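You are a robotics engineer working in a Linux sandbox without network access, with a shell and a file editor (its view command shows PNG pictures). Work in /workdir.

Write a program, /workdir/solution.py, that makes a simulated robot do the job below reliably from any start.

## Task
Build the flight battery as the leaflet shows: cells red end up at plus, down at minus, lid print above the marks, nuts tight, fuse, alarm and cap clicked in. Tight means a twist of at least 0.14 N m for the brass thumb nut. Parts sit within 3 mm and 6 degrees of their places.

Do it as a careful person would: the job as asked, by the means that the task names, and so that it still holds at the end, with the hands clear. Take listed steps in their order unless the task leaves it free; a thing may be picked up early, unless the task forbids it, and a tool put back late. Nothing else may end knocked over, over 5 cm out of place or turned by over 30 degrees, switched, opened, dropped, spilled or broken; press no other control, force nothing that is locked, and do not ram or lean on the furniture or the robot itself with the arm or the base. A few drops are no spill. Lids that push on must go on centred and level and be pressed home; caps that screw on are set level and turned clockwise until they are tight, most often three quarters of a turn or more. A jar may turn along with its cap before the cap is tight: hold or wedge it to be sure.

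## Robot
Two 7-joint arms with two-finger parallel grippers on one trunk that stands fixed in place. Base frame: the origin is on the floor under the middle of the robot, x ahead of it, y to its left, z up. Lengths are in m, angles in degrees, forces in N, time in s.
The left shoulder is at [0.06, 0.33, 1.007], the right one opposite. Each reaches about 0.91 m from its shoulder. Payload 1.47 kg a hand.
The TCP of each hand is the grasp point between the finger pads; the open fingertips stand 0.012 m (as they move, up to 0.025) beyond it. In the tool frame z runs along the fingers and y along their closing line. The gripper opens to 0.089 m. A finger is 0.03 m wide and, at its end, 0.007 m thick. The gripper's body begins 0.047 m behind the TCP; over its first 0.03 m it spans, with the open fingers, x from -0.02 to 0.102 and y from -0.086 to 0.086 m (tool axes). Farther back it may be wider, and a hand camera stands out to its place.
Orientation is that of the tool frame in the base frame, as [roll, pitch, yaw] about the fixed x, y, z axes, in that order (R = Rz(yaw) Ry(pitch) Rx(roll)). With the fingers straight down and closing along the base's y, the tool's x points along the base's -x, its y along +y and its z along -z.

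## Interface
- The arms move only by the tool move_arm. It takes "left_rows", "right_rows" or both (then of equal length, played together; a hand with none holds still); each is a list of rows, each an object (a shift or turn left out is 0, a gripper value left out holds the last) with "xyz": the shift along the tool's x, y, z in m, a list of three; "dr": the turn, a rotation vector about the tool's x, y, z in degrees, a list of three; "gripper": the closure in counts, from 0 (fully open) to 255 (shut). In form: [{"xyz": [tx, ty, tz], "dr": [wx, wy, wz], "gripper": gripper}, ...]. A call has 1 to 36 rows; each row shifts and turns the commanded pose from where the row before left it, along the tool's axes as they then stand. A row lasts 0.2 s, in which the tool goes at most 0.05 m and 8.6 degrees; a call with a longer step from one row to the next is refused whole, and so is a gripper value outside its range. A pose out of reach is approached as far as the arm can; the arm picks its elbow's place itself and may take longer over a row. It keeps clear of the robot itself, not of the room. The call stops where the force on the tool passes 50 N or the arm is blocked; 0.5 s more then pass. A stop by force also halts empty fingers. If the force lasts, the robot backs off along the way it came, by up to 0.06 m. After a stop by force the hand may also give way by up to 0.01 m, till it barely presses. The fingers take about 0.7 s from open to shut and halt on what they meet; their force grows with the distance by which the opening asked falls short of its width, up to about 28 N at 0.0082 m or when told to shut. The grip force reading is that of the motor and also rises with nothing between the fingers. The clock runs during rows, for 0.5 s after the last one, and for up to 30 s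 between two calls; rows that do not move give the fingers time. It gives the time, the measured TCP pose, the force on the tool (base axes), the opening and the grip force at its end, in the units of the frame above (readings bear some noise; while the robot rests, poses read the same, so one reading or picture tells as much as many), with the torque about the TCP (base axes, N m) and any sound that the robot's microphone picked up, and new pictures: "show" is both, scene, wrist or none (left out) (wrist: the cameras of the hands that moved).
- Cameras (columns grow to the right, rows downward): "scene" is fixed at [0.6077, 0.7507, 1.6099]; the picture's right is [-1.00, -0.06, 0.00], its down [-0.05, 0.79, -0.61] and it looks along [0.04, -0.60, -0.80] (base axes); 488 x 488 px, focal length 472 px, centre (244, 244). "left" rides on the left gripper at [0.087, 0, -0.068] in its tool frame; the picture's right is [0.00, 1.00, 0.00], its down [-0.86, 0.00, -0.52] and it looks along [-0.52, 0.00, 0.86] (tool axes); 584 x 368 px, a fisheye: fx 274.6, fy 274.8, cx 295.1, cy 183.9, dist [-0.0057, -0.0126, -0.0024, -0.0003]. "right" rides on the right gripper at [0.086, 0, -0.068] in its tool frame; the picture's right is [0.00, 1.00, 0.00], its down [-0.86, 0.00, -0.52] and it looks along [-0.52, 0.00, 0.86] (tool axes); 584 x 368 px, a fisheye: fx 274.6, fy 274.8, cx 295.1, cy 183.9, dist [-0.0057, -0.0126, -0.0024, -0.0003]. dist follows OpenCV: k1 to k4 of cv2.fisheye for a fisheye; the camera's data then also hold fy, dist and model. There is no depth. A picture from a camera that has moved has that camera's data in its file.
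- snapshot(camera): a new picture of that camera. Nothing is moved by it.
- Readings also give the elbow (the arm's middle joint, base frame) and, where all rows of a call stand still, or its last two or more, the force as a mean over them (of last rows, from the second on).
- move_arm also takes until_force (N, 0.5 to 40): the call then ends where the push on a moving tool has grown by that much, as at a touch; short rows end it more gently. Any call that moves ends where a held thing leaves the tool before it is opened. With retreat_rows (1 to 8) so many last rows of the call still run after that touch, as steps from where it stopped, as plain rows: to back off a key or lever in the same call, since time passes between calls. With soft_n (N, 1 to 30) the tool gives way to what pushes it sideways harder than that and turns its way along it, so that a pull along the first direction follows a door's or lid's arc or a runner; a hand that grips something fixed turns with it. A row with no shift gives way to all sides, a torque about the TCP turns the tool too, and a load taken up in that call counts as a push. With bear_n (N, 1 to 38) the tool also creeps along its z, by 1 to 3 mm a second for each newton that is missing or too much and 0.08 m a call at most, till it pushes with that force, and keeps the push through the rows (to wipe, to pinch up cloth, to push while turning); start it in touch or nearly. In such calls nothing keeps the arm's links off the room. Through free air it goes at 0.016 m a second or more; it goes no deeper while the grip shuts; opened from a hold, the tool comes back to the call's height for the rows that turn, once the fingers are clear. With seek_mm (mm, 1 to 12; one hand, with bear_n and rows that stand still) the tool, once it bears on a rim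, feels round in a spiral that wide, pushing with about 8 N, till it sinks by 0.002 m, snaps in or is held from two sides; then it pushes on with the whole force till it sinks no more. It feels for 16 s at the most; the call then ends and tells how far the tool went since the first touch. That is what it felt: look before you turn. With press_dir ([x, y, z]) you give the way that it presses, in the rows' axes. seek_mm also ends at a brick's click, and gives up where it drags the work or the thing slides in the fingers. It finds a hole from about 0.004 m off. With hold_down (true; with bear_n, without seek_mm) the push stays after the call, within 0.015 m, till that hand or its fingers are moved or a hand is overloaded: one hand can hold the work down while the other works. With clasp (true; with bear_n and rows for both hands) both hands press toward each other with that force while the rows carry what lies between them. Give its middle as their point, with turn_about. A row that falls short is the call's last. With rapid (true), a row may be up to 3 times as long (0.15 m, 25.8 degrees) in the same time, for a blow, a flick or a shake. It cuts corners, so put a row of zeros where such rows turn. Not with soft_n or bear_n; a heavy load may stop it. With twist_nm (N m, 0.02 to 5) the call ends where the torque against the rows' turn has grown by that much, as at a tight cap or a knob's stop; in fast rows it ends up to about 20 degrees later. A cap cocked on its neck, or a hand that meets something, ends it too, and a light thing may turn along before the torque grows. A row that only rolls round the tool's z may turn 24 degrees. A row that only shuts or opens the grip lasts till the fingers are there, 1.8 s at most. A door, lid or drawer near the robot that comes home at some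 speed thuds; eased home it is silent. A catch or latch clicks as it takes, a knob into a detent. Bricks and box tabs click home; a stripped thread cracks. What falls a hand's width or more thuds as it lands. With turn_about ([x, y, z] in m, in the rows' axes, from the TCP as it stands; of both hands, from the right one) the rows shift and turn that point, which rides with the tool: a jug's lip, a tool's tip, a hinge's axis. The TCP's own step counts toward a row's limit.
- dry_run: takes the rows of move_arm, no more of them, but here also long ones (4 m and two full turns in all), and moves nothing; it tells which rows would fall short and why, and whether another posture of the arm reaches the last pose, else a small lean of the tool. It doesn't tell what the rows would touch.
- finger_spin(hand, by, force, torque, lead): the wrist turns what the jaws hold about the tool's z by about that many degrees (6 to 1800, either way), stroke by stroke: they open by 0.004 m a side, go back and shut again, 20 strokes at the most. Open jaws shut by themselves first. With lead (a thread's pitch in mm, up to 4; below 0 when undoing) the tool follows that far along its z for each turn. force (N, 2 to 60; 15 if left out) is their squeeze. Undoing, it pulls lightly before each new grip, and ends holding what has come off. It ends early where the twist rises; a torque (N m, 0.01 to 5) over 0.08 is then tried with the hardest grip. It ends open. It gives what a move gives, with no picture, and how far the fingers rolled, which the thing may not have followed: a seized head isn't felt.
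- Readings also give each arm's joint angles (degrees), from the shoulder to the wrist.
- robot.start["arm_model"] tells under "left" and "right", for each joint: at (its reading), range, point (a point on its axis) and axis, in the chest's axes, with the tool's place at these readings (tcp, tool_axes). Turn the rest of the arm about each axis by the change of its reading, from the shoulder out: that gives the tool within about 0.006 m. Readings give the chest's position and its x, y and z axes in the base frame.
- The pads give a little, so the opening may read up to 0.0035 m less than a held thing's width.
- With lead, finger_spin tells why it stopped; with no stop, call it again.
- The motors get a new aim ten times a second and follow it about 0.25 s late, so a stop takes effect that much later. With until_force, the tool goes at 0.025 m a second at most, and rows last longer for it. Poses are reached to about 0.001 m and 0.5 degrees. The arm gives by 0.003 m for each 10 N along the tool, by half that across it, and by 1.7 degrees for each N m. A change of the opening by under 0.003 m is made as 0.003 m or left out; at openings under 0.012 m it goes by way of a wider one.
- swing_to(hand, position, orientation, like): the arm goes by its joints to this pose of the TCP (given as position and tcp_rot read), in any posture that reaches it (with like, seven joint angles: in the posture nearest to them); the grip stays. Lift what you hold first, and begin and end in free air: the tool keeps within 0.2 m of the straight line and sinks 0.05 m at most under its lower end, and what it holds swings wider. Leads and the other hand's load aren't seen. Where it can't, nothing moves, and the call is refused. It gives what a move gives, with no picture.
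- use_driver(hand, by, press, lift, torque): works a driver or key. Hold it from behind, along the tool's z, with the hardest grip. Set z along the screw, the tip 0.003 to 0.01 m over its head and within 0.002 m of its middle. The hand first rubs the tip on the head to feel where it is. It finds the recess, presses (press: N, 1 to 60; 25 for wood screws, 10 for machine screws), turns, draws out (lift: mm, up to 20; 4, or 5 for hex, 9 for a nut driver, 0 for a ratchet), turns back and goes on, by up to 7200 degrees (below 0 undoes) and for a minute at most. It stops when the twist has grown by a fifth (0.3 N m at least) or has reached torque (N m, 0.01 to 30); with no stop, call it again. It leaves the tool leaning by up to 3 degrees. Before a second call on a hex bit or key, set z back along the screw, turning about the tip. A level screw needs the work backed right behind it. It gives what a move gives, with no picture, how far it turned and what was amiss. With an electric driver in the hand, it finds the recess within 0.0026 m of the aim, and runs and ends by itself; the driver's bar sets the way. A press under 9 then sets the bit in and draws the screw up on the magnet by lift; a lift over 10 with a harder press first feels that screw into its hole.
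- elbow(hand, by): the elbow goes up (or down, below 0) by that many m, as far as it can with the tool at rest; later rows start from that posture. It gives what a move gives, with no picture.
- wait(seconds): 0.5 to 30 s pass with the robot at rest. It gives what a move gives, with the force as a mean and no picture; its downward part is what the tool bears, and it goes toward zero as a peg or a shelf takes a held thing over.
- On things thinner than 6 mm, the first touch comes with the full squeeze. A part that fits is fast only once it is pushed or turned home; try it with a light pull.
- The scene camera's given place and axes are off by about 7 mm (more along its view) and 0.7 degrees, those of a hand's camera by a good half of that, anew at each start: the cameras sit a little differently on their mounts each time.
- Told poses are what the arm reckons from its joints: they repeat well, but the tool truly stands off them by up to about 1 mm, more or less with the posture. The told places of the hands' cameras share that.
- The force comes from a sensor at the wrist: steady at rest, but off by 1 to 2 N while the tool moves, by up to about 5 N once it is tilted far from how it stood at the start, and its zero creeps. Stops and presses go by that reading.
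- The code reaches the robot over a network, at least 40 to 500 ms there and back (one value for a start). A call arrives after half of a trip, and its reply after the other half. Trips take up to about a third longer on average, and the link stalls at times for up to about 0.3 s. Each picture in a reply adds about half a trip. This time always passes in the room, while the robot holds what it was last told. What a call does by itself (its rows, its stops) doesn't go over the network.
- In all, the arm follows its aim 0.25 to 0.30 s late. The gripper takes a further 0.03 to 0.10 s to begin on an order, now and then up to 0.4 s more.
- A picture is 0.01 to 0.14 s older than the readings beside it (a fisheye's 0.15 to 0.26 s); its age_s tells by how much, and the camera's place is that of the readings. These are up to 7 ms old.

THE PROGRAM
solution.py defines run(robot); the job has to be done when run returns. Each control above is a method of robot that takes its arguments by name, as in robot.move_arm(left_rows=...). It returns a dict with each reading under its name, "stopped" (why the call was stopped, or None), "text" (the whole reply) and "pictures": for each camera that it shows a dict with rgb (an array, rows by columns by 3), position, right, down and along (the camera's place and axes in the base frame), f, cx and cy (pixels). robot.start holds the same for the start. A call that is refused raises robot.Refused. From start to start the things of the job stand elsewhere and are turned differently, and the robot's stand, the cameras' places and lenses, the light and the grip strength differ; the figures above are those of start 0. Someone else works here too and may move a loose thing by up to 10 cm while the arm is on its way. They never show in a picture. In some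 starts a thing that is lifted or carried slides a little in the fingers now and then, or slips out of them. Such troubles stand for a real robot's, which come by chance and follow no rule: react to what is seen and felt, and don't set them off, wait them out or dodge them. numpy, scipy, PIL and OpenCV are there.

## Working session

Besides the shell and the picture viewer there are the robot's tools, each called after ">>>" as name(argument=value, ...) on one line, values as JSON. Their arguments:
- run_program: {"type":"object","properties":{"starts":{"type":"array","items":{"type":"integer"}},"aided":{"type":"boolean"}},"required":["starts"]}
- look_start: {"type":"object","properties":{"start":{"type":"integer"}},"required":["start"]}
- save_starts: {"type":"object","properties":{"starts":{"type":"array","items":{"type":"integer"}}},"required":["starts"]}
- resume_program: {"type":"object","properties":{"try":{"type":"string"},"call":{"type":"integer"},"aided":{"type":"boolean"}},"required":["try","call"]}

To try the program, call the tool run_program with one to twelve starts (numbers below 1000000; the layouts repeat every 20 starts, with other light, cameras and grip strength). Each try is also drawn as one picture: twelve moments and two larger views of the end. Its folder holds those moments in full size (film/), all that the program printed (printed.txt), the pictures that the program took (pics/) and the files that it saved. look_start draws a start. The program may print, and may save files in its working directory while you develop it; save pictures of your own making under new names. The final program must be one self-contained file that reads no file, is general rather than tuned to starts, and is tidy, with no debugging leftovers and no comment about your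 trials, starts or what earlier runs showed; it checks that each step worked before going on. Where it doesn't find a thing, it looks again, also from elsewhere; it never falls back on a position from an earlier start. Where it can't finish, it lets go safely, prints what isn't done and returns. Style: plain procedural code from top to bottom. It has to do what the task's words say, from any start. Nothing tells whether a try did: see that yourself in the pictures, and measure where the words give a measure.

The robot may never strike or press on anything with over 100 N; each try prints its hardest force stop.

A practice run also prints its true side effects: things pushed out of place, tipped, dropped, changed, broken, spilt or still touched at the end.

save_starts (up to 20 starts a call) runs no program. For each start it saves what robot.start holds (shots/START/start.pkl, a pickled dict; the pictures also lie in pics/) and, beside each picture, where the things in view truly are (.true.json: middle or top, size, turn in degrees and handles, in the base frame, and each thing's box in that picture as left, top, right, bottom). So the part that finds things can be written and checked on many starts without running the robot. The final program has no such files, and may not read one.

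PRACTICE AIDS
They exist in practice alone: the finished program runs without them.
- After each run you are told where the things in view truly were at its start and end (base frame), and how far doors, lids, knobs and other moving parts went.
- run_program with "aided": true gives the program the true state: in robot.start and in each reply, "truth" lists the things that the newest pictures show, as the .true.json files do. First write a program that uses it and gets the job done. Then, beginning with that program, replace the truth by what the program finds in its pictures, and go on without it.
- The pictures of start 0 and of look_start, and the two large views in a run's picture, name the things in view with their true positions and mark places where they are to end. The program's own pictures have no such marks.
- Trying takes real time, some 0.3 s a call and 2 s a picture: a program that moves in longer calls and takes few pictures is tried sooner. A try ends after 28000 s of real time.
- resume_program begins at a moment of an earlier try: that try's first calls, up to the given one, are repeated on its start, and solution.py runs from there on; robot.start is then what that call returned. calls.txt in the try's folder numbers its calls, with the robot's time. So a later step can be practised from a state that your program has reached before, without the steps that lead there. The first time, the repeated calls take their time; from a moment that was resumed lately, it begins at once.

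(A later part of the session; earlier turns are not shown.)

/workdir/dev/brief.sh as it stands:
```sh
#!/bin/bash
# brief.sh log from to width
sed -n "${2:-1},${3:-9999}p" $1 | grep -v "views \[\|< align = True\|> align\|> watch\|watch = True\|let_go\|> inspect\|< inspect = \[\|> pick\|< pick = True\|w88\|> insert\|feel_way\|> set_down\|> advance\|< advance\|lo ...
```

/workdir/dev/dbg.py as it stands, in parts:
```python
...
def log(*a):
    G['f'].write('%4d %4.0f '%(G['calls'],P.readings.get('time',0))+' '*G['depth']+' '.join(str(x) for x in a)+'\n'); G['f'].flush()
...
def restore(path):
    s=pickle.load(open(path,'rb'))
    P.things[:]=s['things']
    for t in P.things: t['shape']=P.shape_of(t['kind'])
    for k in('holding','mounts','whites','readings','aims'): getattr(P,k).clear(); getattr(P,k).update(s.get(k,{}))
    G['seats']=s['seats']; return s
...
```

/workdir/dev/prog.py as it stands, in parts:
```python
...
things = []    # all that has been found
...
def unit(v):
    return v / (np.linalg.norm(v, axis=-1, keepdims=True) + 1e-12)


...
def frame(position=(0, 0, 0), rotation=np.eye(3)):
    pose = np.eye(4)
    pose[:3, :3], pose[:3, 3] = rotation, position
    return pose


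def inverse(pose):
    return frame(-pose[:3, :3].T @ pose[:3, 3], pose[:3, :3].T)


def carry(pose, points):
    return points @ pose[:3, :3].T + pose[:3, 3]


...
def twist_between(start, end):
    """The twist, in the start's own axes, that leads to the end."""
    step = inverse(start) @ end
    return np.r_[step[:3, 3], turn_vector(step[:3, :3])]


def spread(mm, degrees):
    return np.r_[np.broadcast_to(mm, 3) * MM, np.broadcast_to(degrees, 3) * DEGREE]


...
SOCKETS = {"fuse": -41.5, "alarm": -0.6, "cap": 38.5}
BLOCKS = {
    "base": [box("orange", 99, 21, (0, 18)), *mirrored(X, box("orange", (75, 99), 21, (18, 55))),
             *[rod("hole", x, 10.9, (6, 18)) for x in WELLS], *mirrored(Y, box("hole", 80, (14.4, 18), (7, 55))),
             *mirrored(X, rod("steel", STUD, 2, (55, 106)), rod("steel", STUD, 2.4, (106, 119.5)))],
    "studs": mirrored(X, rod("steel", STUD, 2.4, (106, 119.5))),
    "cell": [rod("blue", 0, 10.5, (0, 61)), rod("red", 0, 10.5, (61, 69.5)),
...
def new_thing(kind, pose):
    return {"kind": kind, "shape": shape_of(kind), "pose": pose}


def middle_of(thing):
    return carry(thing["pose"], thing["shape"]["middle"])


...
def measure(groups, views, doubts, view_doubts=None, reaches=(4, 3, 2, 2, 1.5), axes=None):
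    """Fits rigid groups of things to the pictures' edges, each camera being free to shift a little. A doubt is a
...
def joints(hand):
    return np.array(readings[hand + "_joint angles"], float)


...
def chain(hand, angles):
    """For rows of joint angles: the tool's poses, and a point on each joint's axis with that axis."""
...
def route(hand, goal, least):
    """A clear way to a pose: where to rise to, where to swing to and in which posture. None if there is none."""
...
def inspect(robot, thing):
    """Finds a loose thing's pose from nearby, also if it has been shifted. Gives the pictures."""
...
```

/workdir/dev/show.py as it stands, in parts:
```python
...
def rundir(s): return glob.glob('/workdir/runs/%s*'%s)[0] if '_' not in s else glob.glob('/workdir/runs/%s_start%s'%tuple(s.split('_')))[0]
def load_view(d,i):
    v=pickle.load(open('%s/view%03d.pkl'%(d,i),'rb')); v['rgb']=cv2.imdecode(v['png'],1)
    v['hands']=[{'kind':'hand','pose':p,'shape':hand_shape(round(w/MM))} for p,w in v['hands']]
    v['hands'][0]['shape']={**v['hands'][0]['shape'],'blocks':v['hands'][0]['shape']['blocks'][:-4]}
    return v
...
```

>>> run_program(starts=[2,9,10,15])

```text
start 2: the program ran to its end; ended at 654 s after 394 calls; force stops 0; side effects: pack cap is still touched; picture: runs/019_start2/film.png
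truly, at the start (base frame, m): pack base middle [0.633, 0.082, 0.8], turned -27.0 degrees; blue cell middle [0.634, 0.525, 0.775], turned -120.0 degrees; blue cell middle [0.572, 0.285, 0.783], turned -84.0 degrees; blue cell middle [0.637, 0.292, 0.783], turned -84.0 degrees; blue cell middle [0.63, 0.352, 0.783], turned -84.0 degrees; blue cell middle [0.548, 0.229, 0.783], turned -8.0 degrees; blue cell middle [0.643, 0.233, 0.783], turned -84.0 degrees; side panel middle [0.727, 0.302, 0.793], turned -84.0 degrees; side panel middle [0.796, 0.309, 0.793], turned -84.0 degrees; cell grid middle [0.723, -0.384, 0.76], turned 103.0 degrees; copper link middle [0.592, -0.406, 0.748], turned -77.0 degrees; copper link middle [0.564, -0.277, 0.756], turned -39.0 degrees; copper link middle [0.849, -0.281, 0.748], turned 53.0 degrees; pack lid middle [0.795, -0.25, 0.758], turned -90.0 degrees; brass thumb nut middle [0.524, -0.132, 0.747], turned -63.0 degrees; brass thumb nut middle [0.498, -0.256, 0.747], turned -77.0 degrees
truly, at the end (base frame, m): pack base middle [0.633, 0.082, 0.8], turned -27.0 degrees; blue cell middle [0.634, 0.525, 0.775], turned -120.0 degrees; blue cell middle [0.572, 0.285, 0.783], turned -84.0 degrees; blue cell middle [0.637, 0.292, 0.783], turned -84.0 degrees; blue cell middle [0.63, 0.352, 0.783], turned -84.0 degrees; blue cell middle [0.548, 0.229, 0.783], turned -8.0 degrees; blue cell middle [0.643, 0.233, 0.783], turned -84.0 degrees; side panel middle [0.727, 0.302, 0.793], turned -84.0 degrees; side panel middle [0.796, 0.309, 0.793], turned -84.0 degrees; cell grid middle [0.723, -0.384, 0.76], turned 103.0 degrees; copper link middle [0.592, -0.406, 0.748], turned -77.0 degrees; copper link middle [0.564, -0.277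, 0.756], turned -39.0 degrees; copper link middle [0.849, -0.281, 0.748], turned 53.0 degrees; pack lid middle [0.612, -0.539, 0.75], turned -109.0 degrees; brass thumb nut middle [0.524, -0.132, 0.747], turned -63.0 degrees; brass thumb nut middle [0.498, -0.256, 0.747], turned -77.0 degrees

start 9: the program ran to its end; ended at 684 s after 409 calls; force stops 0; side effects: none; picture: runs/019_start9/film.png
truly, at the start (base frame, m): pack base middle [0.689, 0.041, 0.8], turned -136.0 degrees; blue cell middle [0.667, 0.501, 0.775], turned -67.0 degrees; blue cell middle [0.619, 0.284, 0.783], turned -79.0 degrees; blue cell middle [0.683, 0.296, 0.783], turned -79.0 degrees; blue cell middle [0.672, 0.355, 0.783], turned -79.0 degrees; blue cell middle [0.63, 0.225, 0.783], turned -79.0 degrees; blue cell middle [0.694, 0.237, 0.783], turned -79.0 degrees; side panel middle [0.773, 0.313, 0.793], turned -79.0 degrees; side panel middle [0.842, 0.326, 0.793], turned -79.0 degrees; cell grid middle [0.695, -0.291, 0.76], turned -91.0 degrees; copper link middle [0.527, 0.074, 0.748], turned -36.0 degrees; copper link middle [0.622, -0.434, 0.745], turned 2.0 degrees; copper link middle [0.766, -0.071, 0.748], turned -9.0 degrees; pack lid middle [0.76, -0.292, 0.758], turned -91.0 degrees; brass thumb nut middle [0.524, -0.052, 0.747], turned -52.0 degrees; brass thumb nut middle [0.504, -0.362, 0.755], turned 119.0 degrees
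truly, at the end (base frame, m): pack base middle [0.703, 0.076, 0.8], turned -140.0 degrees; blue cell middle [0.667, 0.501, 0.775], turned -67.0 degrees; blue cell middle [0.619, 0.284, 0.783], turned -79.0 degrees; blue cell middle [0.683, 0.296, 0.783], turned -79.0 degrees; blue cell middle [0.672, 0.355, 0.783], turned -79.0 degrees; blue cell middle [0.63, 0.225, 0.783], turned -79.0 degrees; blue cell middle [0.694, 0.237, 0.783], turned -79.0 degrees; side panel middle [0.773, 0.313, 0.793], turned -79.0 degrees; side panel middle [0.842, 0.326, 0.793], turned -79.0 degrees; cell grid middle [0.695, -0.291, 0.76], turned -91.0 degrees; copper link middle [0.527, 0.074, 0.748], turned -36.0 degrees; copper link middle [0.622, -0.434, 0.745], turned 2.0 degrees; copper link middle [0.766, -0.071, 0.748], turned -9.0 degrees; pack lid middle [0.539, -0.537, 0.75], turned -71.0 degrees; brass thumb nut middle [0.524, -0.052, 0.747], turned -52.0 degrees; brass thumb nut middle [0.504, -0.362, 0.755], turned 119.0 degrees

start 10: the program ran to its end; ended at 642 s after 388 calls; force stops 0; side effects: none; picture: runs/019_start10/film.png
truly, at the start (base frame, m): pack base middle [0.681, -0.031, 0.8], turned -176.0 degrees; blue cell middle [0.524, 0.228, 0.775], turned -39.0 degrees; blue cell middle [0.62, 0.212, 0.783], turned -74.0 degrees; blue cell middle [0.682, 0.231, 0.783], turned -74.0 degrees; blue cell middle [0.666, 0.288, 0.783], turned -74.0 degrees; blue cell middle [0.606, 0.15, 0.783], turned 46.0 degrees; blue cell middle [0.699, 0.173, 0.783], turned -74.0 degrees; side panel middle [0.77, 0.256, 0.793], turned -74.0 degrees; side panel middle [0.837, 0.275, 0.793], turned -74.0 degrees; cell grid middle [0.719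, -0.256, 0.76], turned -86.0 degrees; copper link middle [0.846, -0.024, 0.748], turned 134.0 degrees; copper link middle [0.889, -0.252, 0.748], turned 37.0 degrees; copper link middle [0.591, -0.502, 0.748], turned 160.0 degrees; pack lid middle [0.771, -0.248, 0.758], turned -86.0 degrees; brass thumb nut middle [0.548, -0.252, 0.755], turned 150.0 degrees; brass thumb nut middle [0.575, -0.351, 0.755], turned -3.0 degrees
truly, at the end (base frame, m): pack base middle [0.681, -0.031, 0.8], turned -176.0 degrees; blue cell middle [0.524, 0.228, 0.775], turned -39.0 degrees; blue cell middle [0.62, 0.212, 0.783], turned -74.0 degrees; blue cell middle [0.682, 0.231, 0.783], turned -74.0 degrees; blue cell middle [0.666, 0.288, 0.783], turned -74.0 degrees; blue cell middle [0.606, 0.15, 0.783], turned 46.0 degrees; blue cell middle [0.699, 0.173, 0.783], turned -74.0 degrees; side panel middle [0.77, 0.256, 0.793], turned -74.0 degrees; side panel middle [0.837, 0.275, 0.793], turned -74.0 degrees; cell grid middle [0.719, -0.256, 0.76], turned -86.0 degrees; copper link middle [0.846, -0.024, 0.748], turned 134.0 degrees; copper link middle [0.889, -0.252, 0.748], turned 37.0 degrees; copper link middle [0.591, -0.502, 0.748], turned 160.0 degrees; pack lid middle [0.67, -0.539, 0.75], turned -109.0 degrees; brass thumb nut middle [0.548, -0.252, 0.755], turned 150.0 degrees; brass thumb nut middle [0.575, -0.35, 0.755], turned -3.0 degrees

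start 15: the program ran to its end; ended at 243 s after 138 calls; force stops 0; side effects: none; picture: runs/019_start15/film.png
truly, at the start (base frame, m): pack base middle [0.653, -0.015, 0.8], turned 170.0 degrees; blue cell middle [0.515, 0.333, 0.75], turned -72.0 degrees; blue cell middle [0.619, 0.255, 0.783], turned -75.0 degrees; blue cell middle [0.705, 0.289, 0.783], turned 99.0 degrees; blue cell middle [0.666, 0.33, 0.783], turned -75.0 degrees; blue cell middle [0.634, 0.197, 0.783], turned -75.0 degrees; blue cell middle [0.697, 0.213, 0.783], turned -75.0 degrees; side panel middle [0.769, 0.295, 0.793], turned -75.0 degrees; side panel middle [0.837, 0.312, 0.793], turned -75.0 degrees; cell grid middle [0.703, -0.429, 0.76], turned -88.0 degrees; copper link middle [0.733, -0.111, 0.748], turned -103.0 degrees; copper link middle [0.525, -0.294, 0.754], turned 17.0 degrees; copper link middle [0.708, -0.182, 0.748], turned 91.0 degrees; pack lid middle [0.795, -0.35, 0.758], turned -90.0 degrees; brass thumb nut middle [0.592, -0.112, 0.747], turned 57.0 degrees; brass thumb nut middle [0.56, -0.39, 0.755], turned 180.0 degrees
truly, at the end (base frame, m): pack base middle [0.653, -0.015, 0.8], turned 170.0 degrees; blue cell middle [0.515, 0.333, 0.75], turned -72.0 degrees; blue cell middle [0.619, 0.255, 0.783], turned -75.0 degrees; blue cell middle [0.705, 0.289, 0.783], turned 99.0 degrees; blue cell middle [0.666, 0.33, 0.783], turned -75.0 degrees; blue cell middle [0.634, 0.197, 0.783], turned -75.0 degrees; blue cell middle [0.697, 0.213, 0.783], turned -75.0 degrees; side panel middle [0.769, 0.295, 0.793], turned -75.0 degrees; side panel middle [0.837, 0.312, 0.793], turned -75.0 degrees; cell grid middle [0.703, -0.429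, 0.76], turned -88.0 degrees; copper link middle [0.733, -0.111, 0.748], turned -103.0 degrees; copper link middle [0.525, -0.294, 0.754], turned 17.0 degrees; copper link middle [0.708, -0.182, 0.748], turned 91.0 degrees; pack lid middle [0.762, -0.363, 0.758], turned -91.0 degrees; brass thumb nut middle [0.592, -0.112, 0.747], turned 57.0 degrees; brass thumb nut middle [0.56, -0.39, 0.755], turned 180.0 degrees
Traceback (most recent call last):
  File "/workdir/dev/dbg.py", line 97, in run
    if hook: hook(r)
             ~~~~^^^
  File "/workdir/dev/x1.py", line 38, in hook
    P.inspect(r,lid); lid['fitted']=None
    ~~~~~~~~~^^^^^^^
  File "/workdir/dev/dbg.py", line 48, in g
    try: r=f(*a,**k)
           ~^^^^^^^^
  File "/workdir/dev/prog.py", line 1441, in inspect
    found = require(search(kind, views, spot, 0.14), f"the {kind} is not where it was")
  File "/workdir/dev/prog.py", line 31, in require
    raise Setback(trouble)
prog.Setback: the lid is not where it was
```

```bash
cd /workdir/dev; cat > b.sh <<'EOF'
#!/bin/bash
# b.sh RUN pattern_from width : condensed log from the first match on
f=$(ls -d ../runs/${1/_/*start})/log.txt
n=$(grep -n -m1 -- "${2:-.}" $f | cut -d: -f1)
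./brief.sh $f ${n:-1} 99999 ${3:-200} | grep -v "^ *[0-9]* [0-9]* \. \(left\|right\) .* w[0-9.]* $" | grep -v "follow_slide\|< misfit\|< seat_error\|look_at_seat = None\|measure#[0-9]* pick\|> press_home\|< press_home" | sed -E 's/stopped in row [0-9]+ \([a-z]+ hand\)://; s/^ *([0-9]+) [0-9]+ /\1 /'
EOF
chmod +x b.sh; ./b.sh 019_2 "plan_transfer(fuse" 330
```

```text
104 < plan_transfer(fuse[655.1 -300.5 752.3] up[-0.01 1. -0.] yaw-163.8 arr [0.0,0.0] True) = plan(right c6.6 X place lean 29 open 45/45) 4s
118 REFUSED swing_to it found no way there; nothing moved
119 REFUSED swing_to it found no way there; nothing moved
119 travel FAILED right P[604. -493.5 813.2] z[0.47 -0.17 -0.87] x[-0.82 0.29 -0.5]
119 REFUSED swing_to it found no way there; nothing moved
119 travel FAILED right P[604. -493.5 833.2] z[0.47 -0.17 -0.87] x[-0.82 0.29 -0.5]
119 SETBACK offer there is no clear way to the pack
119 > recover(seat(fuse [-42. 0. 20.]))
119 > put_away(right [0.0,0.0,1.0])
122 measure#7 fuse 123/170 d[0.28 0.32 -1.38] r[-1.6 -0.5 -0.1]
122 measure#8 fuse 87/172 d[0.43 -0.86 1.26] r[-2. -0.6 -0.]
122 REFUSED swing_to it found no way there; nothing moved
127 measure#9 fuse 82/155 d[-2.54 -1.39 -1.47] r[-1.5 -1.3 -0.]
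127 measure#10 fuse 37/153 d[-1.83 -1.83 -0.53] r[-1.1 -0.8 0.]
132 < put_away = None 
134 < recover = None 
145 < plan_transfer(fuse[545.4 9.7 744.7] up[-0. 1. -0.] yaw-139.2 arr [0.0,0.0] True) = plan(right c5.8 X place lean 53 open 45/45) 
165 measure#13 fuse 166/215 d[-1.97 0.91 -0.35] r[0.3 0.6 0.1]; lid 378/492 d[-1.01 0.68 -0.02] r[0. -0. -0.]
165 measure#14 fuse 149/243 d[1.74 -0.28 -2.57] r[0.6 2.1 0.1]; lid 364/508 d[-1.1 0.64 0.13] r[0. -0. -0.]
169 measure#15 fuse 173/219 d[0.23 -0.26 0.02] r[0.1 0. 0.]; lid 404/490 d[-0.04 -0.08 0.21] r[0. -0. 0.]
171 < height 0.0063 
172 . right [603.5 -491.5 782.7] F [-0.2,0.4,9.7] w28.8 the right tool went since the first touch: [0.001,0.0011,-0.001]
172 < height 0.0052 
172 heard None h 0.005210703677453021
176 < height 0.0064 
176 pulled None h 0.006362606933867143
184 measure#16 seat_error fuse 110/264 d[1.31 1.39 0.23] r[-1. -0.1 -0.6]; lid 290/492 d[0.44 0.83 -0.33] r[0. -0. 0.9]
192 left -0.0002532000890672587
193 heard None over -0.018854211813592592
194 > look_at_seat(fuse[625.3 -499. 766.8] up[0.01 0.01 1.] yaw-110.2 seat(fuse [-42. 0. 20.]))
201 measure#17 seat_error fuse 92/362 d[-0.88 2.08 0.69] r[0.5 -1.3 -0.9]; lid 570/659 d[5.61 -1.62 0.1] r[0. -0. 0.1]
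201 SETBACK seat_error the fuse is not to be seen in its place
201 > recover(seat(fuse [-42. 0. 20.]))
202 < recover = None 
213 < plan_transfer(alarm[630.1 -81.2 747.1] up[-0. 1. -0.02] yaw-161.9 arr [0.0,0.0] True) = None 4s
213 < plan_transfer(alarm[630.1 -81.2 747.1] up[-0. 1. -0.02] yaw-161.9) = plan(left c5.9 X place lean 65 open 39/39) 3s
231 measure#20 alarm 125/198 d[-0.27 -0.92 0.13] r[0.1 -0.2 -0.]
231 measure#21 alarm 124/201 d[-0.02 0.14 -0.7] r[1. -0.8 -0.]
249 < plan_transfer(alarm[550.5 -27.4 754.4] up[-0. 0. 1.] yaw-38.5 arr [0.0,0.0] True) = plan(right c0.1 Y place lean 0 open 29/29) 
267 measure#24 alarm 220/307 d[-0.04 -0.26 -0.08] r[0.1 -0.1 -0.]; lid 418/497 d[0.94 -0.34 0.4] r[0. -0. 0.1]
267 measure#25 alarm 216/307 d[0.73 1.95 1.47] r[2.4 -0.9 -0.]; lid 421/500 d[0.89 -0.42 0.28] r[0. -0. 0.1]
271 measure#26 alarm 211/302 d[0.28 0.08 -0.21] r[0. -0. 0.1]; lid 402/479 d[0.16 0.2 0.15] r[0. -0. -0.]
271 measure#27 alarm 206/305 d[0.84 1.73 1.51] r[0.1 -0.1 0.1]; lid 406/479 d[0.11 0.13 0.03] r[0. -0. -0.]
273 < height 0.0049 
274 . right [619.1 -539.8 793.3] F [0.2,1.9,8.2] w14.8 the right tool went since the first touch: [0.0019,0.0,-0.0001]
274 < height 0.0013 
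274 heard None h 0.0012556517745129225
278 < height 0.0024 
278 pulled None h 0.0023551242219195245
286 measure#28 seat_error alarm 312/456 d[-0.72 -1.11 1.57] r[-0.4 0.6 -0.6]; lid 481/553 d[-0.82 -0.9 0.22] r[0. -0. -0.3]
291 . right [616.7 -540.6 807.7] F [0.5,-0.2,0.9] w0.0  TOUCH 
291 left 0.0051669293118953245
292 . right [622.8 -543. 805.9] F [-7.5,1.9,35.2] w0.0 heard: snap
292 heard snap over 0.0003651099616950315
293 > look_at_seat(alarm[616.7 -541. 769.8] up[0.01 -0.01 1.] yaw-109.0 seat(alarm [-1. 0. 20.]))
301 measure#29 seat_error alarm 339/512 d[-3.02 1.55 0.19] r[-1. -0.1 1.1]; lid 532/639 d[-2.85 1.5 -0.27] r[-0. -0. -0.3]
312 < plan_transfer(cap[654.5 -237.8 754.1] up[-0.01 1. -0.01] yaw-89.0 arr [0.0,0.0] True) = plan(right c6.1 X place lean 29 open 34/28) 4s
326 REFUSED swing_to it found no way there; nothing moved
327 REFUSED swing_to it found no way there; nothing moved
328 REFUSED swing_to it found no way there; nothing moved
328 travel FAILED right P[579.9 -569.1 809.3] z[0.47 -0.16 -0.87] x[-0.82 0.28 -0.5]
328 REFUSED swing_to it found no way there; nothing moved
328 REFUSED swing_to it found no way there; nothing moved
328 REFUSED swing_to it found no way there; nothing moved
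328 travel FAILED right P[579.9 -569.1 829.3] z[0.47 -0.16 -0.87] x[-0.82 0.28 -0.5]
328 SETBACK offer there is no clear way to the pack
328 > recover(seat(cap [38. 0. 20.]))
328 > put_away(right [0.0,0.0,1.0])
331 measure#32 cap 52/86 d[0.01 -0.14 -0.54] r[-0.1 1.8 0.1]
331 measure#33 cap 57/90 d[-0.16 -0.13 0.28] r[-0.1 3. 0.]
334 measure#34 cap 55/87 d[0.56 0.15 0.9] r[-0.5 0.8 0.]
334 measure#35 cap 63/93 d[0.01 -0.13 1.68] r[0.3 -0.6 0.]
339 < put_away = None 
340 < recover = None 
351 < plan_transfer(cap[577.1 -29.7 746.2] up[0. -1. 0.] yaw121.6 arr [0.0,0.0] True) = plan(right c6.1 X place lean 29 open 34/28) 
364 REFUSED swing_to it found no way there; nothing moved
365 REFUSED swing_to it found no way there; nothing moved
366 REFUSED swing_to it found no way there; nothing moved
366 travel FAILED right P[579.6 -569. 809.5] z[0.47 -0.16 -0.87] x[-0.82 0.28 -0.5]
366 REFUSED swing_to it found no way there; nothing moved
366 REFUSED swing_to it found no way there; nothing moved
366 REFUSED swing_to it found no way there; nothing moved
366 travel FAILED right P[579.6 -569. 829.5] z[0.47 -0.16 -0.87] x[-0.82 0.28 -0.5]
366 SETBACK offer there is no clear way to the pack
366 > recover(seat(cap [38. 0. 20.]))
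366 > put_away(right [0.0,0.0,1.0])
369 measure#38 cap 63/88 d[0.18 0.25 0.27] r[0. 0.1 -0.1]
369 measure#39 cap 48/122 d[-0.34 -0.18 0.12] r[-0.2 0.3 -0.1]
369 REFUSED swing_to it found no way there; nothing moved
369 REFUSED swing_to it found no way there; nothing moved
369 REFUSED swing_to it found no way there; nothing moved
369 travel FAILED right P[624.3 -47.2 809.4] z[-0.32 0.38 -0.87] x[0.56 -0.66 -0.5]
369 REFUSED swing_to it found no way there; nothing moved
369 REFUSED swing_to it found no way there; nothing moved
369 REFUSED swing_to it found no way there; nothing moved
369 travel FAILED right P[624.3 -47.2 849.4] z[-0.32 0.38 -0.87] x[0.56 -0.66 -0.5]
369 SETBACK set_down there is no clear way to set a part down
369 REFUSED swing_to it found no way there; nothing moved
369 REFUSED swing_to it found no way there; nothing moved
369 REFUSED swing_to it found no way there; nothing moved
369 travel FAILED right P[420. -500. 1000.] z[0.26 0. -0.97] x[0.97 0. 0.26]
369 END real 486 cpu 76 mem 229
```

```bash
cd /workdir/dev; for s in 9 10; do ./b.sh 019_$s "plan_transfer(fuse" 200 | grep -v "measure#\|REFUSED\|< height\|put_away\|recover" | sed -E 's/plan_transfer\(([a-z]+).* = plan/\1 plan/'; echo; done; grep -c REFUSED ../runs/*/log.txt | grep -v ":0"
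```

```text
102 < fuse plan(right c5.3 X place lean 35 open 45/45) 3s
129 . right [558.5 -493.9 790.1] F [0.1,-0.8,0.9] w29.3  TOUCH 
130 . right [556.7 -495. 787.1] F [0.3,0.0,6.8] w29.3 the right tool went since the first touch: [-0.0011,-0.0014,-0.0021]
130 heard None h 0.0036293450534663485
134 pulled None h 0.006169553746046219
142 SETBACK check_seat the fuse does not sit in its place
155 < fuse plan(right c0.1 Y place lean 0 open 24/24) 
179 . right [533.8 -500.3 796.7] F [-0.7,0.1,1.4] w8.8  TOUCH 
180 . right [533.4 -500.1 793.9] F [-2.0,-1.9,9.7] w8.8 the right tool went since the first touch: [-0.0007,0.0004,-0.002]
180 heard None h 0.0033515611024012015
184 pulled None h 0.004546826119932179
192 SETBACK check_seat the fuse does not sit in its place
205 < alarm plan(right c4.0 X place lean 35 open 28/28) 3s
233 SETBACK align the alarm is not to be seen in the fingers
258 < alarm plan(right c5.0 X place lean 41 open 39/33) 
283 . right [565.7 -533.2 782.] F [1.8,0.0,7.1] w24.0 the right tool went since the first touch: [-0.0016,-0.0022,0.0001]
283 heard None h 0.0016340158889338596
287 pulled None h 0.002772110931929306
301 . right [544.4 -539.4 807.1] F [-1.1,0.5,1.5] w0.0  TOUCH 
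301 left 0.006174159715989858
302 . right [549.7 -541.6 805.5] F [-9.2,3.5,35.5] w0.0 heard: snap
302 heard snap over 0.0015832559969262139
303 > look_at_seat(alarm[543.7 -539.8 768.] up[0.01 0.02 1.] yaw-69.8 seat(alarm [-1. 0. 20.]))
323 < plan_transfer(cap[613.1 -225.4 753.] up[-0.02 1. 0.04] yaw124.0 arr [0.0,0.0] True) = None 3s
323 < cap plan(right c7.7 X place lean 53 open 34/34) 4s
355 < cap plan(right c5.7 X place lean 29 open 34/28) 
381 . right [576.8 -568. 781.5] F [-0.4,0.1,0.8] w18.7  it sank and bears again,or is held from two sides; the commanded pose is now the measured one the right tool
381 heard snap h 0.0013108431327774062
385 pulled snap h 0.006010843132777444
398 . right [554.8 -576.3 801.7] F [-0.7,0.3,1.1] w0.0  TOUCH 
398 left 0.006700128598204314
399 heard None over 0.0029097575221366245
400 > look_at_seat(cap[554.6 -575.8 761.6] up[-0.02 0. 1.] yaw-71.1 seat(cap [38. 0. 20.]))
409 END real 530 cpu 72 mem 224

104 < plan_transfer(fuse[628. -348.6 752.2] up[-0.01 -1. 0.01] yaw-83.3 arr [0.0,0.0] True) = None 3s
104 < fuse plan(right c7.3 X place lean 65 open 45/45) 
138 < fuse plan(right c6.4 X place lean 35 open 45/45) 
153 < watch = False 
167 . right [658.6 -501. 789.8] F [-0.2,0.5,1.0] w28.8  TOUCH 
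168 F 8 heard None h 0.00720538917813307
169 F 14 heard None h 0.0071267851728650244
170 F 20 heard None h 0.006318121874557159
171 F 26 heard None h -0.000989696123871786
172 F 32 heard None h -0.0009989262481976402
175 pulled None h -0.0010349821096189427
181 SETBACK seat_error the fuse is not to be seen in its place
195 < plan_transfer(alarm[654.8 -125.1 751.8] up[-0.45 0.89 -0.01] yaw105.6 arr [0.0,0.0] True) = None 2s
195 < alarm plan(left c12.6 Z place lean 6 open 43/43) 10s
210 . swing_to left [585.2 54.1 849.4] F [-0.4,0.0,0.2] w17.9 stopped (left hand): the held thing left the tool; the commanded pose is now the measured one 
210 SETBACK set_down the alarm slipped out of the fingers
212 > take_stock()
240 < search(base None 0.3300) = base[680.1 -31. 800.] up[0. 0. 1.] yaw4.1 
240 < search(panel None 0.3300) = panel[769.1 255. 793.7] up[-0. 0.02 1.] yaw106.1 
240 < search(panel None 0.3300) = panel[836.4 274. 793.7] up[-0. -0.02 1.] yaw-73.9 
240 < search(cell None 0.3300) = cell[524.1 227.7 774.5] up[-0.01 0.01 1.] yaw0.0 
240 < search(cell None 0.3300) = cell[698.3 172.2 783.6] up[0. 0.01 -1.] yaw133.1 
240 < search(cell None 0.3300) = cell[619.2 211.7 783.4] up[-0.01 -0. -1.] yaw-94.9 
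240 < search(cell None 0.3300) = cell[681.6 229.6 782.7] up[-0. 0. 1.] yaw60.0 
240 < search(cell None 0.3300) = cell[665. 286.9 782.6] up[-0.01 -0. -1.] yaw109.2 
240 < search(cell None 0.3300) = cell[605.3 149.6 783.] up[-0. -0. 1.] yaw168.0 
240 < search(grid None 0.3300) = grid[719.6 -256.1 760.1] up[0. 0.01 1.] yaw-86.4 2s
240 < search(fuse None 0.3300) = fuse[681.6 -508.5 761.9] up[0.23 -0.15 0.96] yaw-100.4 
240 < search(cap None 0.3300) = cap[642.6 -257.7 754.2] up[-0.02 0.99 0.1] yaw-5.6 
240 < search(link None 0.3300) = link[845.7 -25.3 749.8] up[0.01 -0.02 1.] yaw134.0 
240 < search(link None 0.3300) = link[889. -251.6 749.5] up[0. -0.04 1.] yaw37.1 
240 < search(link None 0.3300) = link[591.4 -501.5 748.5] up[-0.03 -0. 1.] yaw160.2 
240 < search(nut None 0.3300) = nut[575.6 -350.5 755.2] up[-0.06 -0.03 1.] yaw144.6 
240 < search(nut None 0.3300) = nut[548.4 -252.2 755.4] up[0.02 -0. 1.] yaw-84.2 
240 < search(alarm None 0.3300) = alarm[606.3 86.4 747.6] up[-0.03 1. -0.05] yaw-134.5 
240 < take_stock = None 12s
253 < plan_transfer(alarm[605.7 86.7 748.3] up[-0.01 1. -0.01] yaw-134.5 arr [0.0,0.0] True) = None 
253 < alarm plan(left c12.1 Z place lean 0 open 43/43) 14s
288 < cap plan(right c7.0 X place lean 29 open 34/34) 3s
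304 travel FAILED right P[634.4 -569. 808.5] z[0.47 -0.16 -0.87] x[-0.82 0.28 -0.5]
304 travel FAILED right P[634.4 -569. 828.5] z[0.47 -0.16 -0.87] x[-0.82 0.28 -0.5]
304 SETBACK offer there is no clear way to the pack
331 < cap plan(right c0.3 Y place lean 0 open 15/26) 
347 < watch = False 
356 F 8 heard None h 0.0025581714030380454
357 . right [657.9 -577.1 788.7] F [-3.1,1.2,14.2] w12.2 heard: snap
357 F 14 heard snap h 0.0016580777667463131
358 F 20 heard None h 0.0016594395587439248
359 F 26 heard None h 0.0017611299875247566
360 F 32 heard None h -0.0010373793134056397
363 pulled snap h -0.0009333767620163247
373 . right [662.2 -578.2 801.2] F [0.0,0.4,0.9] w0.0  TOUCH 
373 left 0.00505901826350185
374 heard None over 0.001676552406254861
375 > look_at_seat(cap[660.3 -577.4 764.3] up[-0. -0. 1.] yaw-108.2 seat(cap [38. 0. 20.]))
383 END real 491 cpu 97 mem 202

../runs/016_start0/log.txt:1
../runs/017_start0/log.txt:3
../runs/019_start10/log.txt:5
../runs/019_start2/log.txt:25
```

```bash
cd /workdir/dev; cat > t17.py <<'EOF'
import dbg, prog as P, numpy as np, re, glob, sys
from prog import *
for run in sys.argv[1:]:
  L=open(run+'/log.txt').read().split('\n')
  for i,l in enumerate(L):
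    m=re.match(r' *(\d+) +\d+ +travel FAILED (\w+) P\[(.*?)\] z\[(.*?)\] x\[(.*?)\]',l)
    if m and 'REFUSED' in L[i-1] and glob.glob(run+'/state%04d.pkl'%int(m[1])) and 'SETBACK' in L[i+1]:
        dbg.restore(run+'/state%04d.pkl'%int(m[1])); hand=m[2]
        p,z,x=[np.array(m[k].split(),float) for k in (3,4,5)]; z=unit(z); x=unit(x-z*(x@z)); goal=frame(p/1000,np.c_[x,np.cross(z,x),z])
        w=route(hand,goal,0.09)
        if w is None or w[1] is None: continue
        rise,top,ang=w
        poses=chain(hand,np.linspace(joints(hand),ang,12))[0]
        print(run[-12:],m[1],hand,joints(hand).round(),'->',ang.round(),'z',(poses[[0,3,6,9,11],2,3]*1000).round(), 'turn',np.degrees(np.linalg.norm(twist_between(poses[0],poses[-1])[3:])).round())
EOF
python3 t17.py ../runs/019_start{2,9,10} ../runs/017_start0; grep -n "swing" ../runs/019_start2/calls.txt | head -3
```

```text
s/019_start2 119 right [ 26.  30.  -2.  94. -60.  79. 123.] -> [   1.  -21.  -27.  154.  -21.   16. -168.] z [945. 933. 926. 928. 933.] turn 142.0
s/019_start2 328 right [ 24.   2.  -4. 136.  44. -24. -32.] -> [-19.   8.  -6. 128.  13.  15. 163.] z [1036. 1008.  975.  941.  919.] turn 166.0
s/019_start2 366 right [ 25.  -1.   2. 140. -11. -19.   8.] -> [-19.   8.  -6. 128.  13.  15. 163.] z [1030.  998.  967.  937.  919.] turn 144.0
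/019_start10 304 right [ -17.   24.    3.   89.   57.   86. -116.] -> [-11.  17. -12. 117.  15.  18. 164.] z [1037.  961.  919.  910.  919.] turn 110.0
s/017_start0 1155 right [ -37.   47.    2.   92.   49.   91. -146.] -> [-25.  18.  -0.  98.  10.  71.  51.] z [806. 826. 857. 901. 937.] turn 171.0
1:1 4.1 s swing_to
2:2 7.3 s swing_to
28:28 36.4 s swing_to
```

```bash
cd /workdir/dev; sed -n 1,60p show.py; grep -n "views\|measure#" ../runs/019_start9/log.txt | awk '$1+0>0' | grep -E "^[0-9]+: +(1[2-4][0-9]|1[7-9][0-9]) " | cut -c1-170
```

```text
# show.py run_dir scale radius m40 v12 ... : overlays of measures (m) or views (v) into a.png
from off import *
def rundir(s): return glob.glob('/workdir/runs/%s*'%s)[0] if '_' not in s else glob.glob('/workdir/runs/%s_start%s'%tuple(s.split('_')))[0]
def load_view(d,i):
    v=pickle.load(open('%s/view%03d.pkl'%(d,i),'rb')); v['rgb']=cv2.imdecode(v['png'],1)
    v['hands']=[{'kind':'hand','pose':p,'shape':hand_shape(round(w/MM))} for p,w in v['hands']]
    v['hands'][0]['shape']={**v['hands'][0]['shape'],'blocks':v['hands'][0]['shape']['blocks'][:-4]}
    return v
def load_meas(d,i):
    m=pickle.load(open('%s/meas%03d.pkl'%(d,i),'rb')); V=[load_view(d,k) for k in m['views']]
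    T=[new_thing(k,p) for k,b,p in m['targets']]; things[:]=[new_thing(k,p) for k,p in m['things'] if not any(k==t['kind'] and apart(p,t['pose'])<0.005 for t in T)]+T
    return m,V,T
def overlay(v,T,s,r,centre):
    im=draw(v,[],s,(centre,r) if r else None,1.4); lo=np.round(pixels_of(v,centre)).astype(int)-r if r else np.zeros(2)
    for t in T:
        pts,tan=visible_edges(t,v['camera'][:3,3],all_but(t)+v['hands'])
        if not len(pts): continue
        uv=((pixels_of(v,pts)-lo+0.5)*s-0.5).round().astype(int); ok=(uv>=0).all(1)&(uv[:,0]<im.shape[1]-1)&(uv[:,1]<im.shape[0]-1)
        for a in(0,1): im[uv[ok,1]+a,uv[ok,0]]=(0,255,255)
    return im
def refit_cameras(V,T,doubt=spread(2,0.4)):
    for v in V:
        tw=np.zeros(6); st=doubt**-2.0
        for reach in(7,5,3,2,1.5):
            cam=v['camera']@twisted(tw); M=np.diag(st); p=-st*tw
            for t in T:
                pts,tan=visible_edges(t,cam[:3,3],all_but(t)+v['hands']); k=in_picture(v,project(v,carry(inverse(cam),pts)),6)
                if k.any():
                    o,w,sl=edge_terms(v,cam,pts[k],tan[k],reach); J=-twist_terms(cam,pts[k],sl); M+=J.T@(J*w[:,None]); p+=J.T@(w*o)
            tw+=np.linalg.solve(M,p)
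        v['camera']=v['camera']@twisted(tw); print('view',v['id'],'shift',tw[:3]*1000,np.degrees(tw[3:]))
if __name__=='__main__':
    d=rundir(sys.argv[1]); s=float(sys.argv[2]); r=int(sys.argv[3]); ims=[]
    for a in sys.argv[4:]:
        if a[0]=='m':
            m,V,T=load_meas(d,int(a[1:])); refit_cameras(V[1:],T)
            ims+=[overlay(v,T,s,r,middle_of(T[0])) for v in V]
        else:
            i,_,k=a[1:].partition(':'); v=load_view(d,int(i)); things[:]=[new_thing(*x) for x in v['things']]
            c=min(of_kind(k),key=lambda t:np.linalg.norm(pixels_of(v,middle_of(t))-(292,184))) if k else None
            ims.append(overlay(v,things if a[0]=='v' else [],s,r if k else 0,middle_of(c) if k else np.zeros(3)))
    lib.sheet(ims,max(1,min(len(ims),1400//ims[0].shape[1])))
106: 123  198     views [(27, 'r'), (28, 'l')]
107: 123  198     measure#7 measure_held fuse 242/313 d[ 0.21  0.01 -1.16] r[-0.2  1.2  0.3]; lid 592/659 d[ 0.14 -0.55  0.17] r[-0.  -0.  -0.2]
113: 127  200     views [(29, 'r'), (30, 'l')]
114: 127  200     measure#8 measure_held fuse 243/312 d[-0.13  0.13 -0.17] r[-0.   0.2  0.1]; lid 571/650 d[-0.09  0.12  0.05] r[-0.  -0.   0.1]
123: 133  223   views [(31, 'r'), (32, 'l')]
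127: 137  228   views [(33, 'r'), (34, 'l')]
131: 142  232   views [(35, 'r'), (36, 'l')]
133: 142  232     measure#9 seat_error fuse 286/332 d[-1.55 -0.72  4.64] r[ 0.1 -2.4 -0.2]; lid 592/667 d[-2.03 -0.79 -0.2 ] r[-0.  -0.  -0.8]
141: 149  244   views [(37, 'r')]
161: 173  282     views [(41, 'r'), (42, 'l')]
162: 173  282     measure#12 measure_held fuse 197/247 d[-0.09  0.32  1.01] r[ 1.   0.3 -0.3]; lid 437/545 d[-0.53  1.02  0.7 ] r[ 0.   0.  -0.1]
168: 177  285     views [(43, 'r'), (44, 'l')]
169: 177  285     measure#13 measure_held fuse 158/227 d[-0.04 -0.04 -0.47] r[0.5 0.2 0.2]; lid 402/516 d[ 0.1  -0.09  0.37] r[0. 0. 0.]
171: 177  285     measure#14 measure_held fuse 109/186 d[ 0.48 -1.16 -0.51] r[-1.  -0.2  0.3]; lid 406/521 d[ 0.09 -0.05  0.3 ] r[ 0.  -0.   0.1]
180: 183  308   views [(45, 'r'), (46, 'l')]
184: 187  313   views [(47, 'r'), (48, 'l')]
188: 192  317   views [(49, 'r'), (50, 'l')]
190: 192  317     measure#15 seat_error fuse 256/319 d[-1.23  2.17  3.37] r[-0.6 -0.9  0.2]; lid 501/603 d[-1.43  2.35 -0.74] r[0.  0.  0.2]
198: 199  330   views [(51, 'r')]
```

```bash
cd /workdir/dev; python3 show.py 019_9 3.4 50 r30:fuse r32:fuse r36:fuse r35:fuse r44:fuse r46:fuse r50:fuse r49:fuse
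```

```text
(no output)
```

View /workdir/dev/a.png

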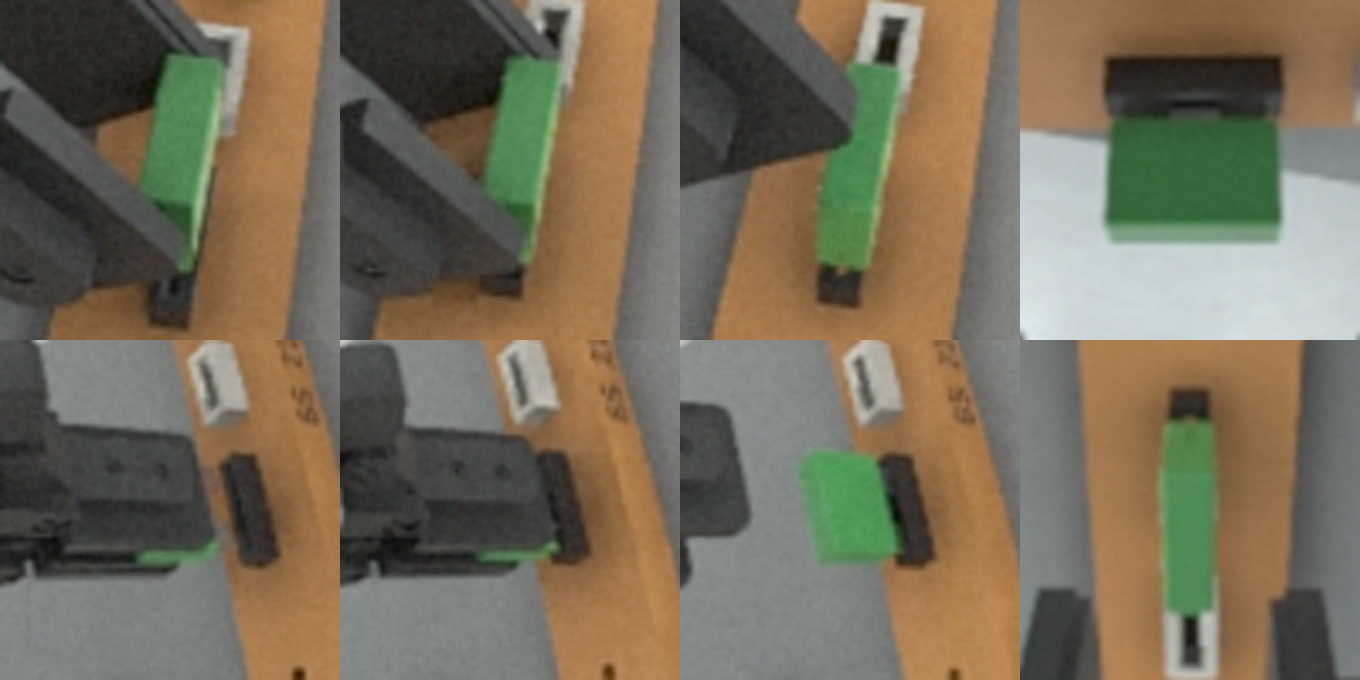

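```bash
cd /workdir/dev; cat > t18.py <<'EOF'
from show import *
import prog as P, re
body=BLOCKS['lid'][:3]
BLOCKS['lidbody']=body
for k,p in enumerate(SOCKETS): BLOCKS['s'+p]=BLOCKS['lid'][3+2*k:5+2*k]
for run in ('019_2','019_9','019_10'):
    d=rundir(run); L=open(d+'/log.txt').read().split('\n')
    i=[k for k,l in enumerate(L) if '> inspect(lid' in l][-1]
    ids=[int(x) for l in L[i:i+8] for x in re.findall(r"\((\d+), '",l)][:3]
    V=[load_view(d,k) for k in ids]
    lidpose=[p for k,p in load_view(d,ids[-1]+1)['things'] if k=='lid'][0]
    things[:]=[]
    lid=new_thing('lid',lidpose); things.append(lid)
    print(measure([[lid]],V,[spread(2,1)],[spread(1,0.3)]*3))
    V=[{**v,'camera':v['refined']} for v in V]
    T=[new_thing(k,lid['pose']) for k in ('lidbody','sfuse','salarm','scap')]; things[:]=T
    f=measure([[t] for t in T],V,[spread(2,0.1)]*4,[spread(0.3,0.1)]*3,(3,2,2,1.5))
    for t,ff in zip(T[1:],f[1:]): print(run,t['kind'],(carry(inverse(T[0]['pose']),middle_of(t))*1000).round(2),ff)
EOF
python3 t18.py; python3 show.py 019_9 7 24 r29:fuse r31:fuse r35:fuse r44:fuse r50:fuse r43:fuse r42:fuse r27:fuse
```

```text
[[1123. 1321.]]
019_2 sfuse [-41.16  -0.04  15.79] [505. 596.]
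019_2 salarm [-0.13 -0.07 15.84] [455. 552.]
019_2 scap [38.94 -0.04 15.75] [415. 500.]
[[1116. 1283.]]
019_9 sfuse [-40.9    0.02  15.84] [525. 595.]
019_9 salarm [ 0.12  0.01 15.99] [478. 564.]
019_9 scap [39.09 -0.04 16.14] [425. 512.]
[[1235. 1332.]]
019_10 sfuse [-41.34  -0.02  15.87] [564. 596.]
019_10 salarm [-0.28 -0.05 15.91] [455. 539.]
019_10 scap [38.78  0.07 15.9 ] [459. 508.]
```

View /workdir/dev/a.png

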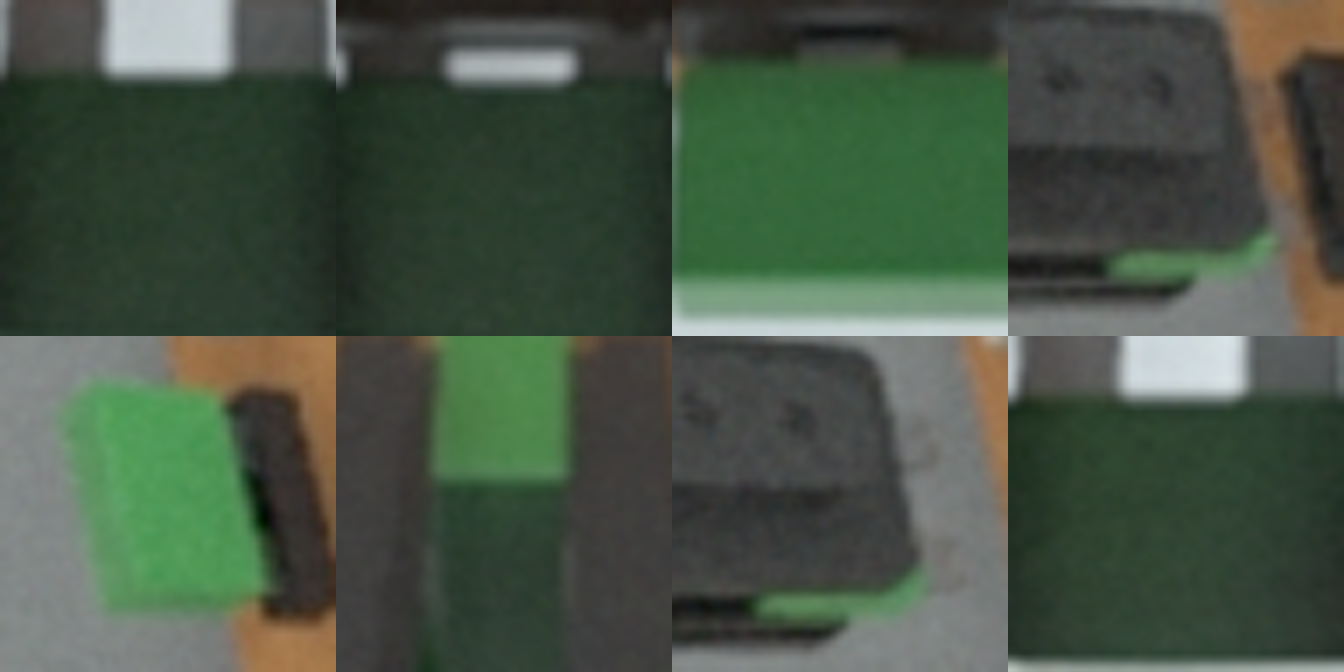

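```bash
cd /workdir/dev; ./brief.sh ../runs/019_start15/log.txt 1 999 200 | grep -v "search(.* 0.3300)" | tail -n +6 | head -48; grep -n "stopped\|heard" ../runs/019_start9/log.txt | grep -v TOUCH | cut -c1-150 | head
```

```text
 14 18 . right [511.9 -550. 986.9] F [0.5,-0.2,-0.3] w11.5 
 17 21 . right [511.9 -550. 986.9] F [0.4,0.0,-0.1] w43.5 
 22 26 < calibrate_camera = True 
 22 26 > take_stock()
 51 65 measure#1 take_stock tray 979/1895 d[3.6 -4.1 0.1] r[0.4 0.1 1.8]; rack 2712/3874 d[-0.54 0.06 0.02] r[0. -0. -0.1]
 51 65 < take_stock = None 21s
 61 102 < plan_transfer(lid[793.8 -349.5 757.4] up[0. 0. 1.] yaw-90.0) = plan(right c4.8 X place lean 5 open 29/29) 2s
 65 112 measure#2 pick lid 403/428 d[-0.12 -0.6 -0.76] r[0.4 0.3 -0.1]
 65 112 measure#3 pick lid 1366/1503 d[0.01 -0.37 -0.55] r[0.1 -0. -0.]
 66 112 . right [791.8 -348.9 836.2] F [-0.1,-0.2,0.1] w28.5 
 68 115 . right [791.5 -349.5 791.] F [0.1,0.0,0.2] w28.5 
 69 118 . right [791.5 -349.7 786.] F [0.2,-0.1,0.3] w28.5 
 70 120 . right [791.7 -350. 786.4] F [0.4,-0.7,2.8] w23.5 
 73 124 . right [716.6 -378.1 880.8] F [0.2,-0.2,-0.1] w14.5 stopped in row 4 (right hand): the held thing left the tool; the commanded pose is now the measured one 
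 73 126 SETBACK set_down the lid slipped out of the fingers
 73 126 > recover(seat(lid [0. 0. 0.]))
 75 130 > take_stock()
 103 167 measure#4 take_stock tray 1379/1961 d[2.33 -0.12 -0.16] r[0.2 -0. 1.1]; rack 2795/3892 d[0.08 0.13 0.03] r[0. -0.1 -0.]
 103 167 < take_stock = None 14s
 103 167 < recover = None 15s
 114 195 < search(lid [0.7188,-0.3787,0.8513] 0.1400) = None 3s
 114 195 SETBACK inspect the lid is not where it was
 114 195 > recover(seat(lid [0. 0. 0.]))
 115 204 < recover = None 
 126 219 < search(lid [0.7188,-0.3787,0.8513] 0.1400) = None 3s
 126 219 SETBACK inspect the lid is not where it was
 126 219 > recover(seat(lid [0. 0. 0.]))
 127 228 < recover = None 
 138 243 < search(lid [0.7188,-0.3787,0.8513] 0.1400) = None 3s
 138 243 SETBACK inspect the lid is not where it was
 138 243 Traceback (most recent call last):
 File "/workdir/dev/dbg.py",line 97,in run
 if hook: hook(r)
 ~~~~^^^
 File "/workdir/dev/x1.py",line 38,in hook
 P.inspect(r,lid); lid['fitted']=None
 ~~~~~~~~~^^^^^^^
 File "/workdir/dev/dbg.py",line 48,in g
 try: r=f(*a,**k)
 ~^^^^^^^^
 File "/workdir/dev/prog.py",line 1441,in inspect
 found = require(search(kind,views,spot,0.14),f"the {kind} is not where it was")
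 File "/workdir/dev/prog.py",line 31,in require
 raise Setback(trouble)
prog.Setback: the lid is not where it was

 138 243 END real 216 cpu 60 mem 221
122: 130  222   heard None h 0.0036293450534663485
179: 180  307   heard None h 0.0033515611024012015
293: 283  482   heard None h 0.0016340158889338596
313: 302  506 . move_arm right [ 549.7 -541.6  805.5] F [-9.2, 3.5, 35.5] T [0.1, 0.06, 0.06] w0.0  heard: snap
314: 302  509 heard snap over 0.0015832559969262139
394: 381  636   . move_arm right [ 576.8 -568.   781.5] F [-0.4, 0.1, 0.8] T [-0.07, -0.08, 0.02] w18.7 stopped in row 10 (right hand): it sank and be
396: 381  639   heard snap h 0.0013108431327774062
417: 399  665 heard None over 0.0029097575221366245
```

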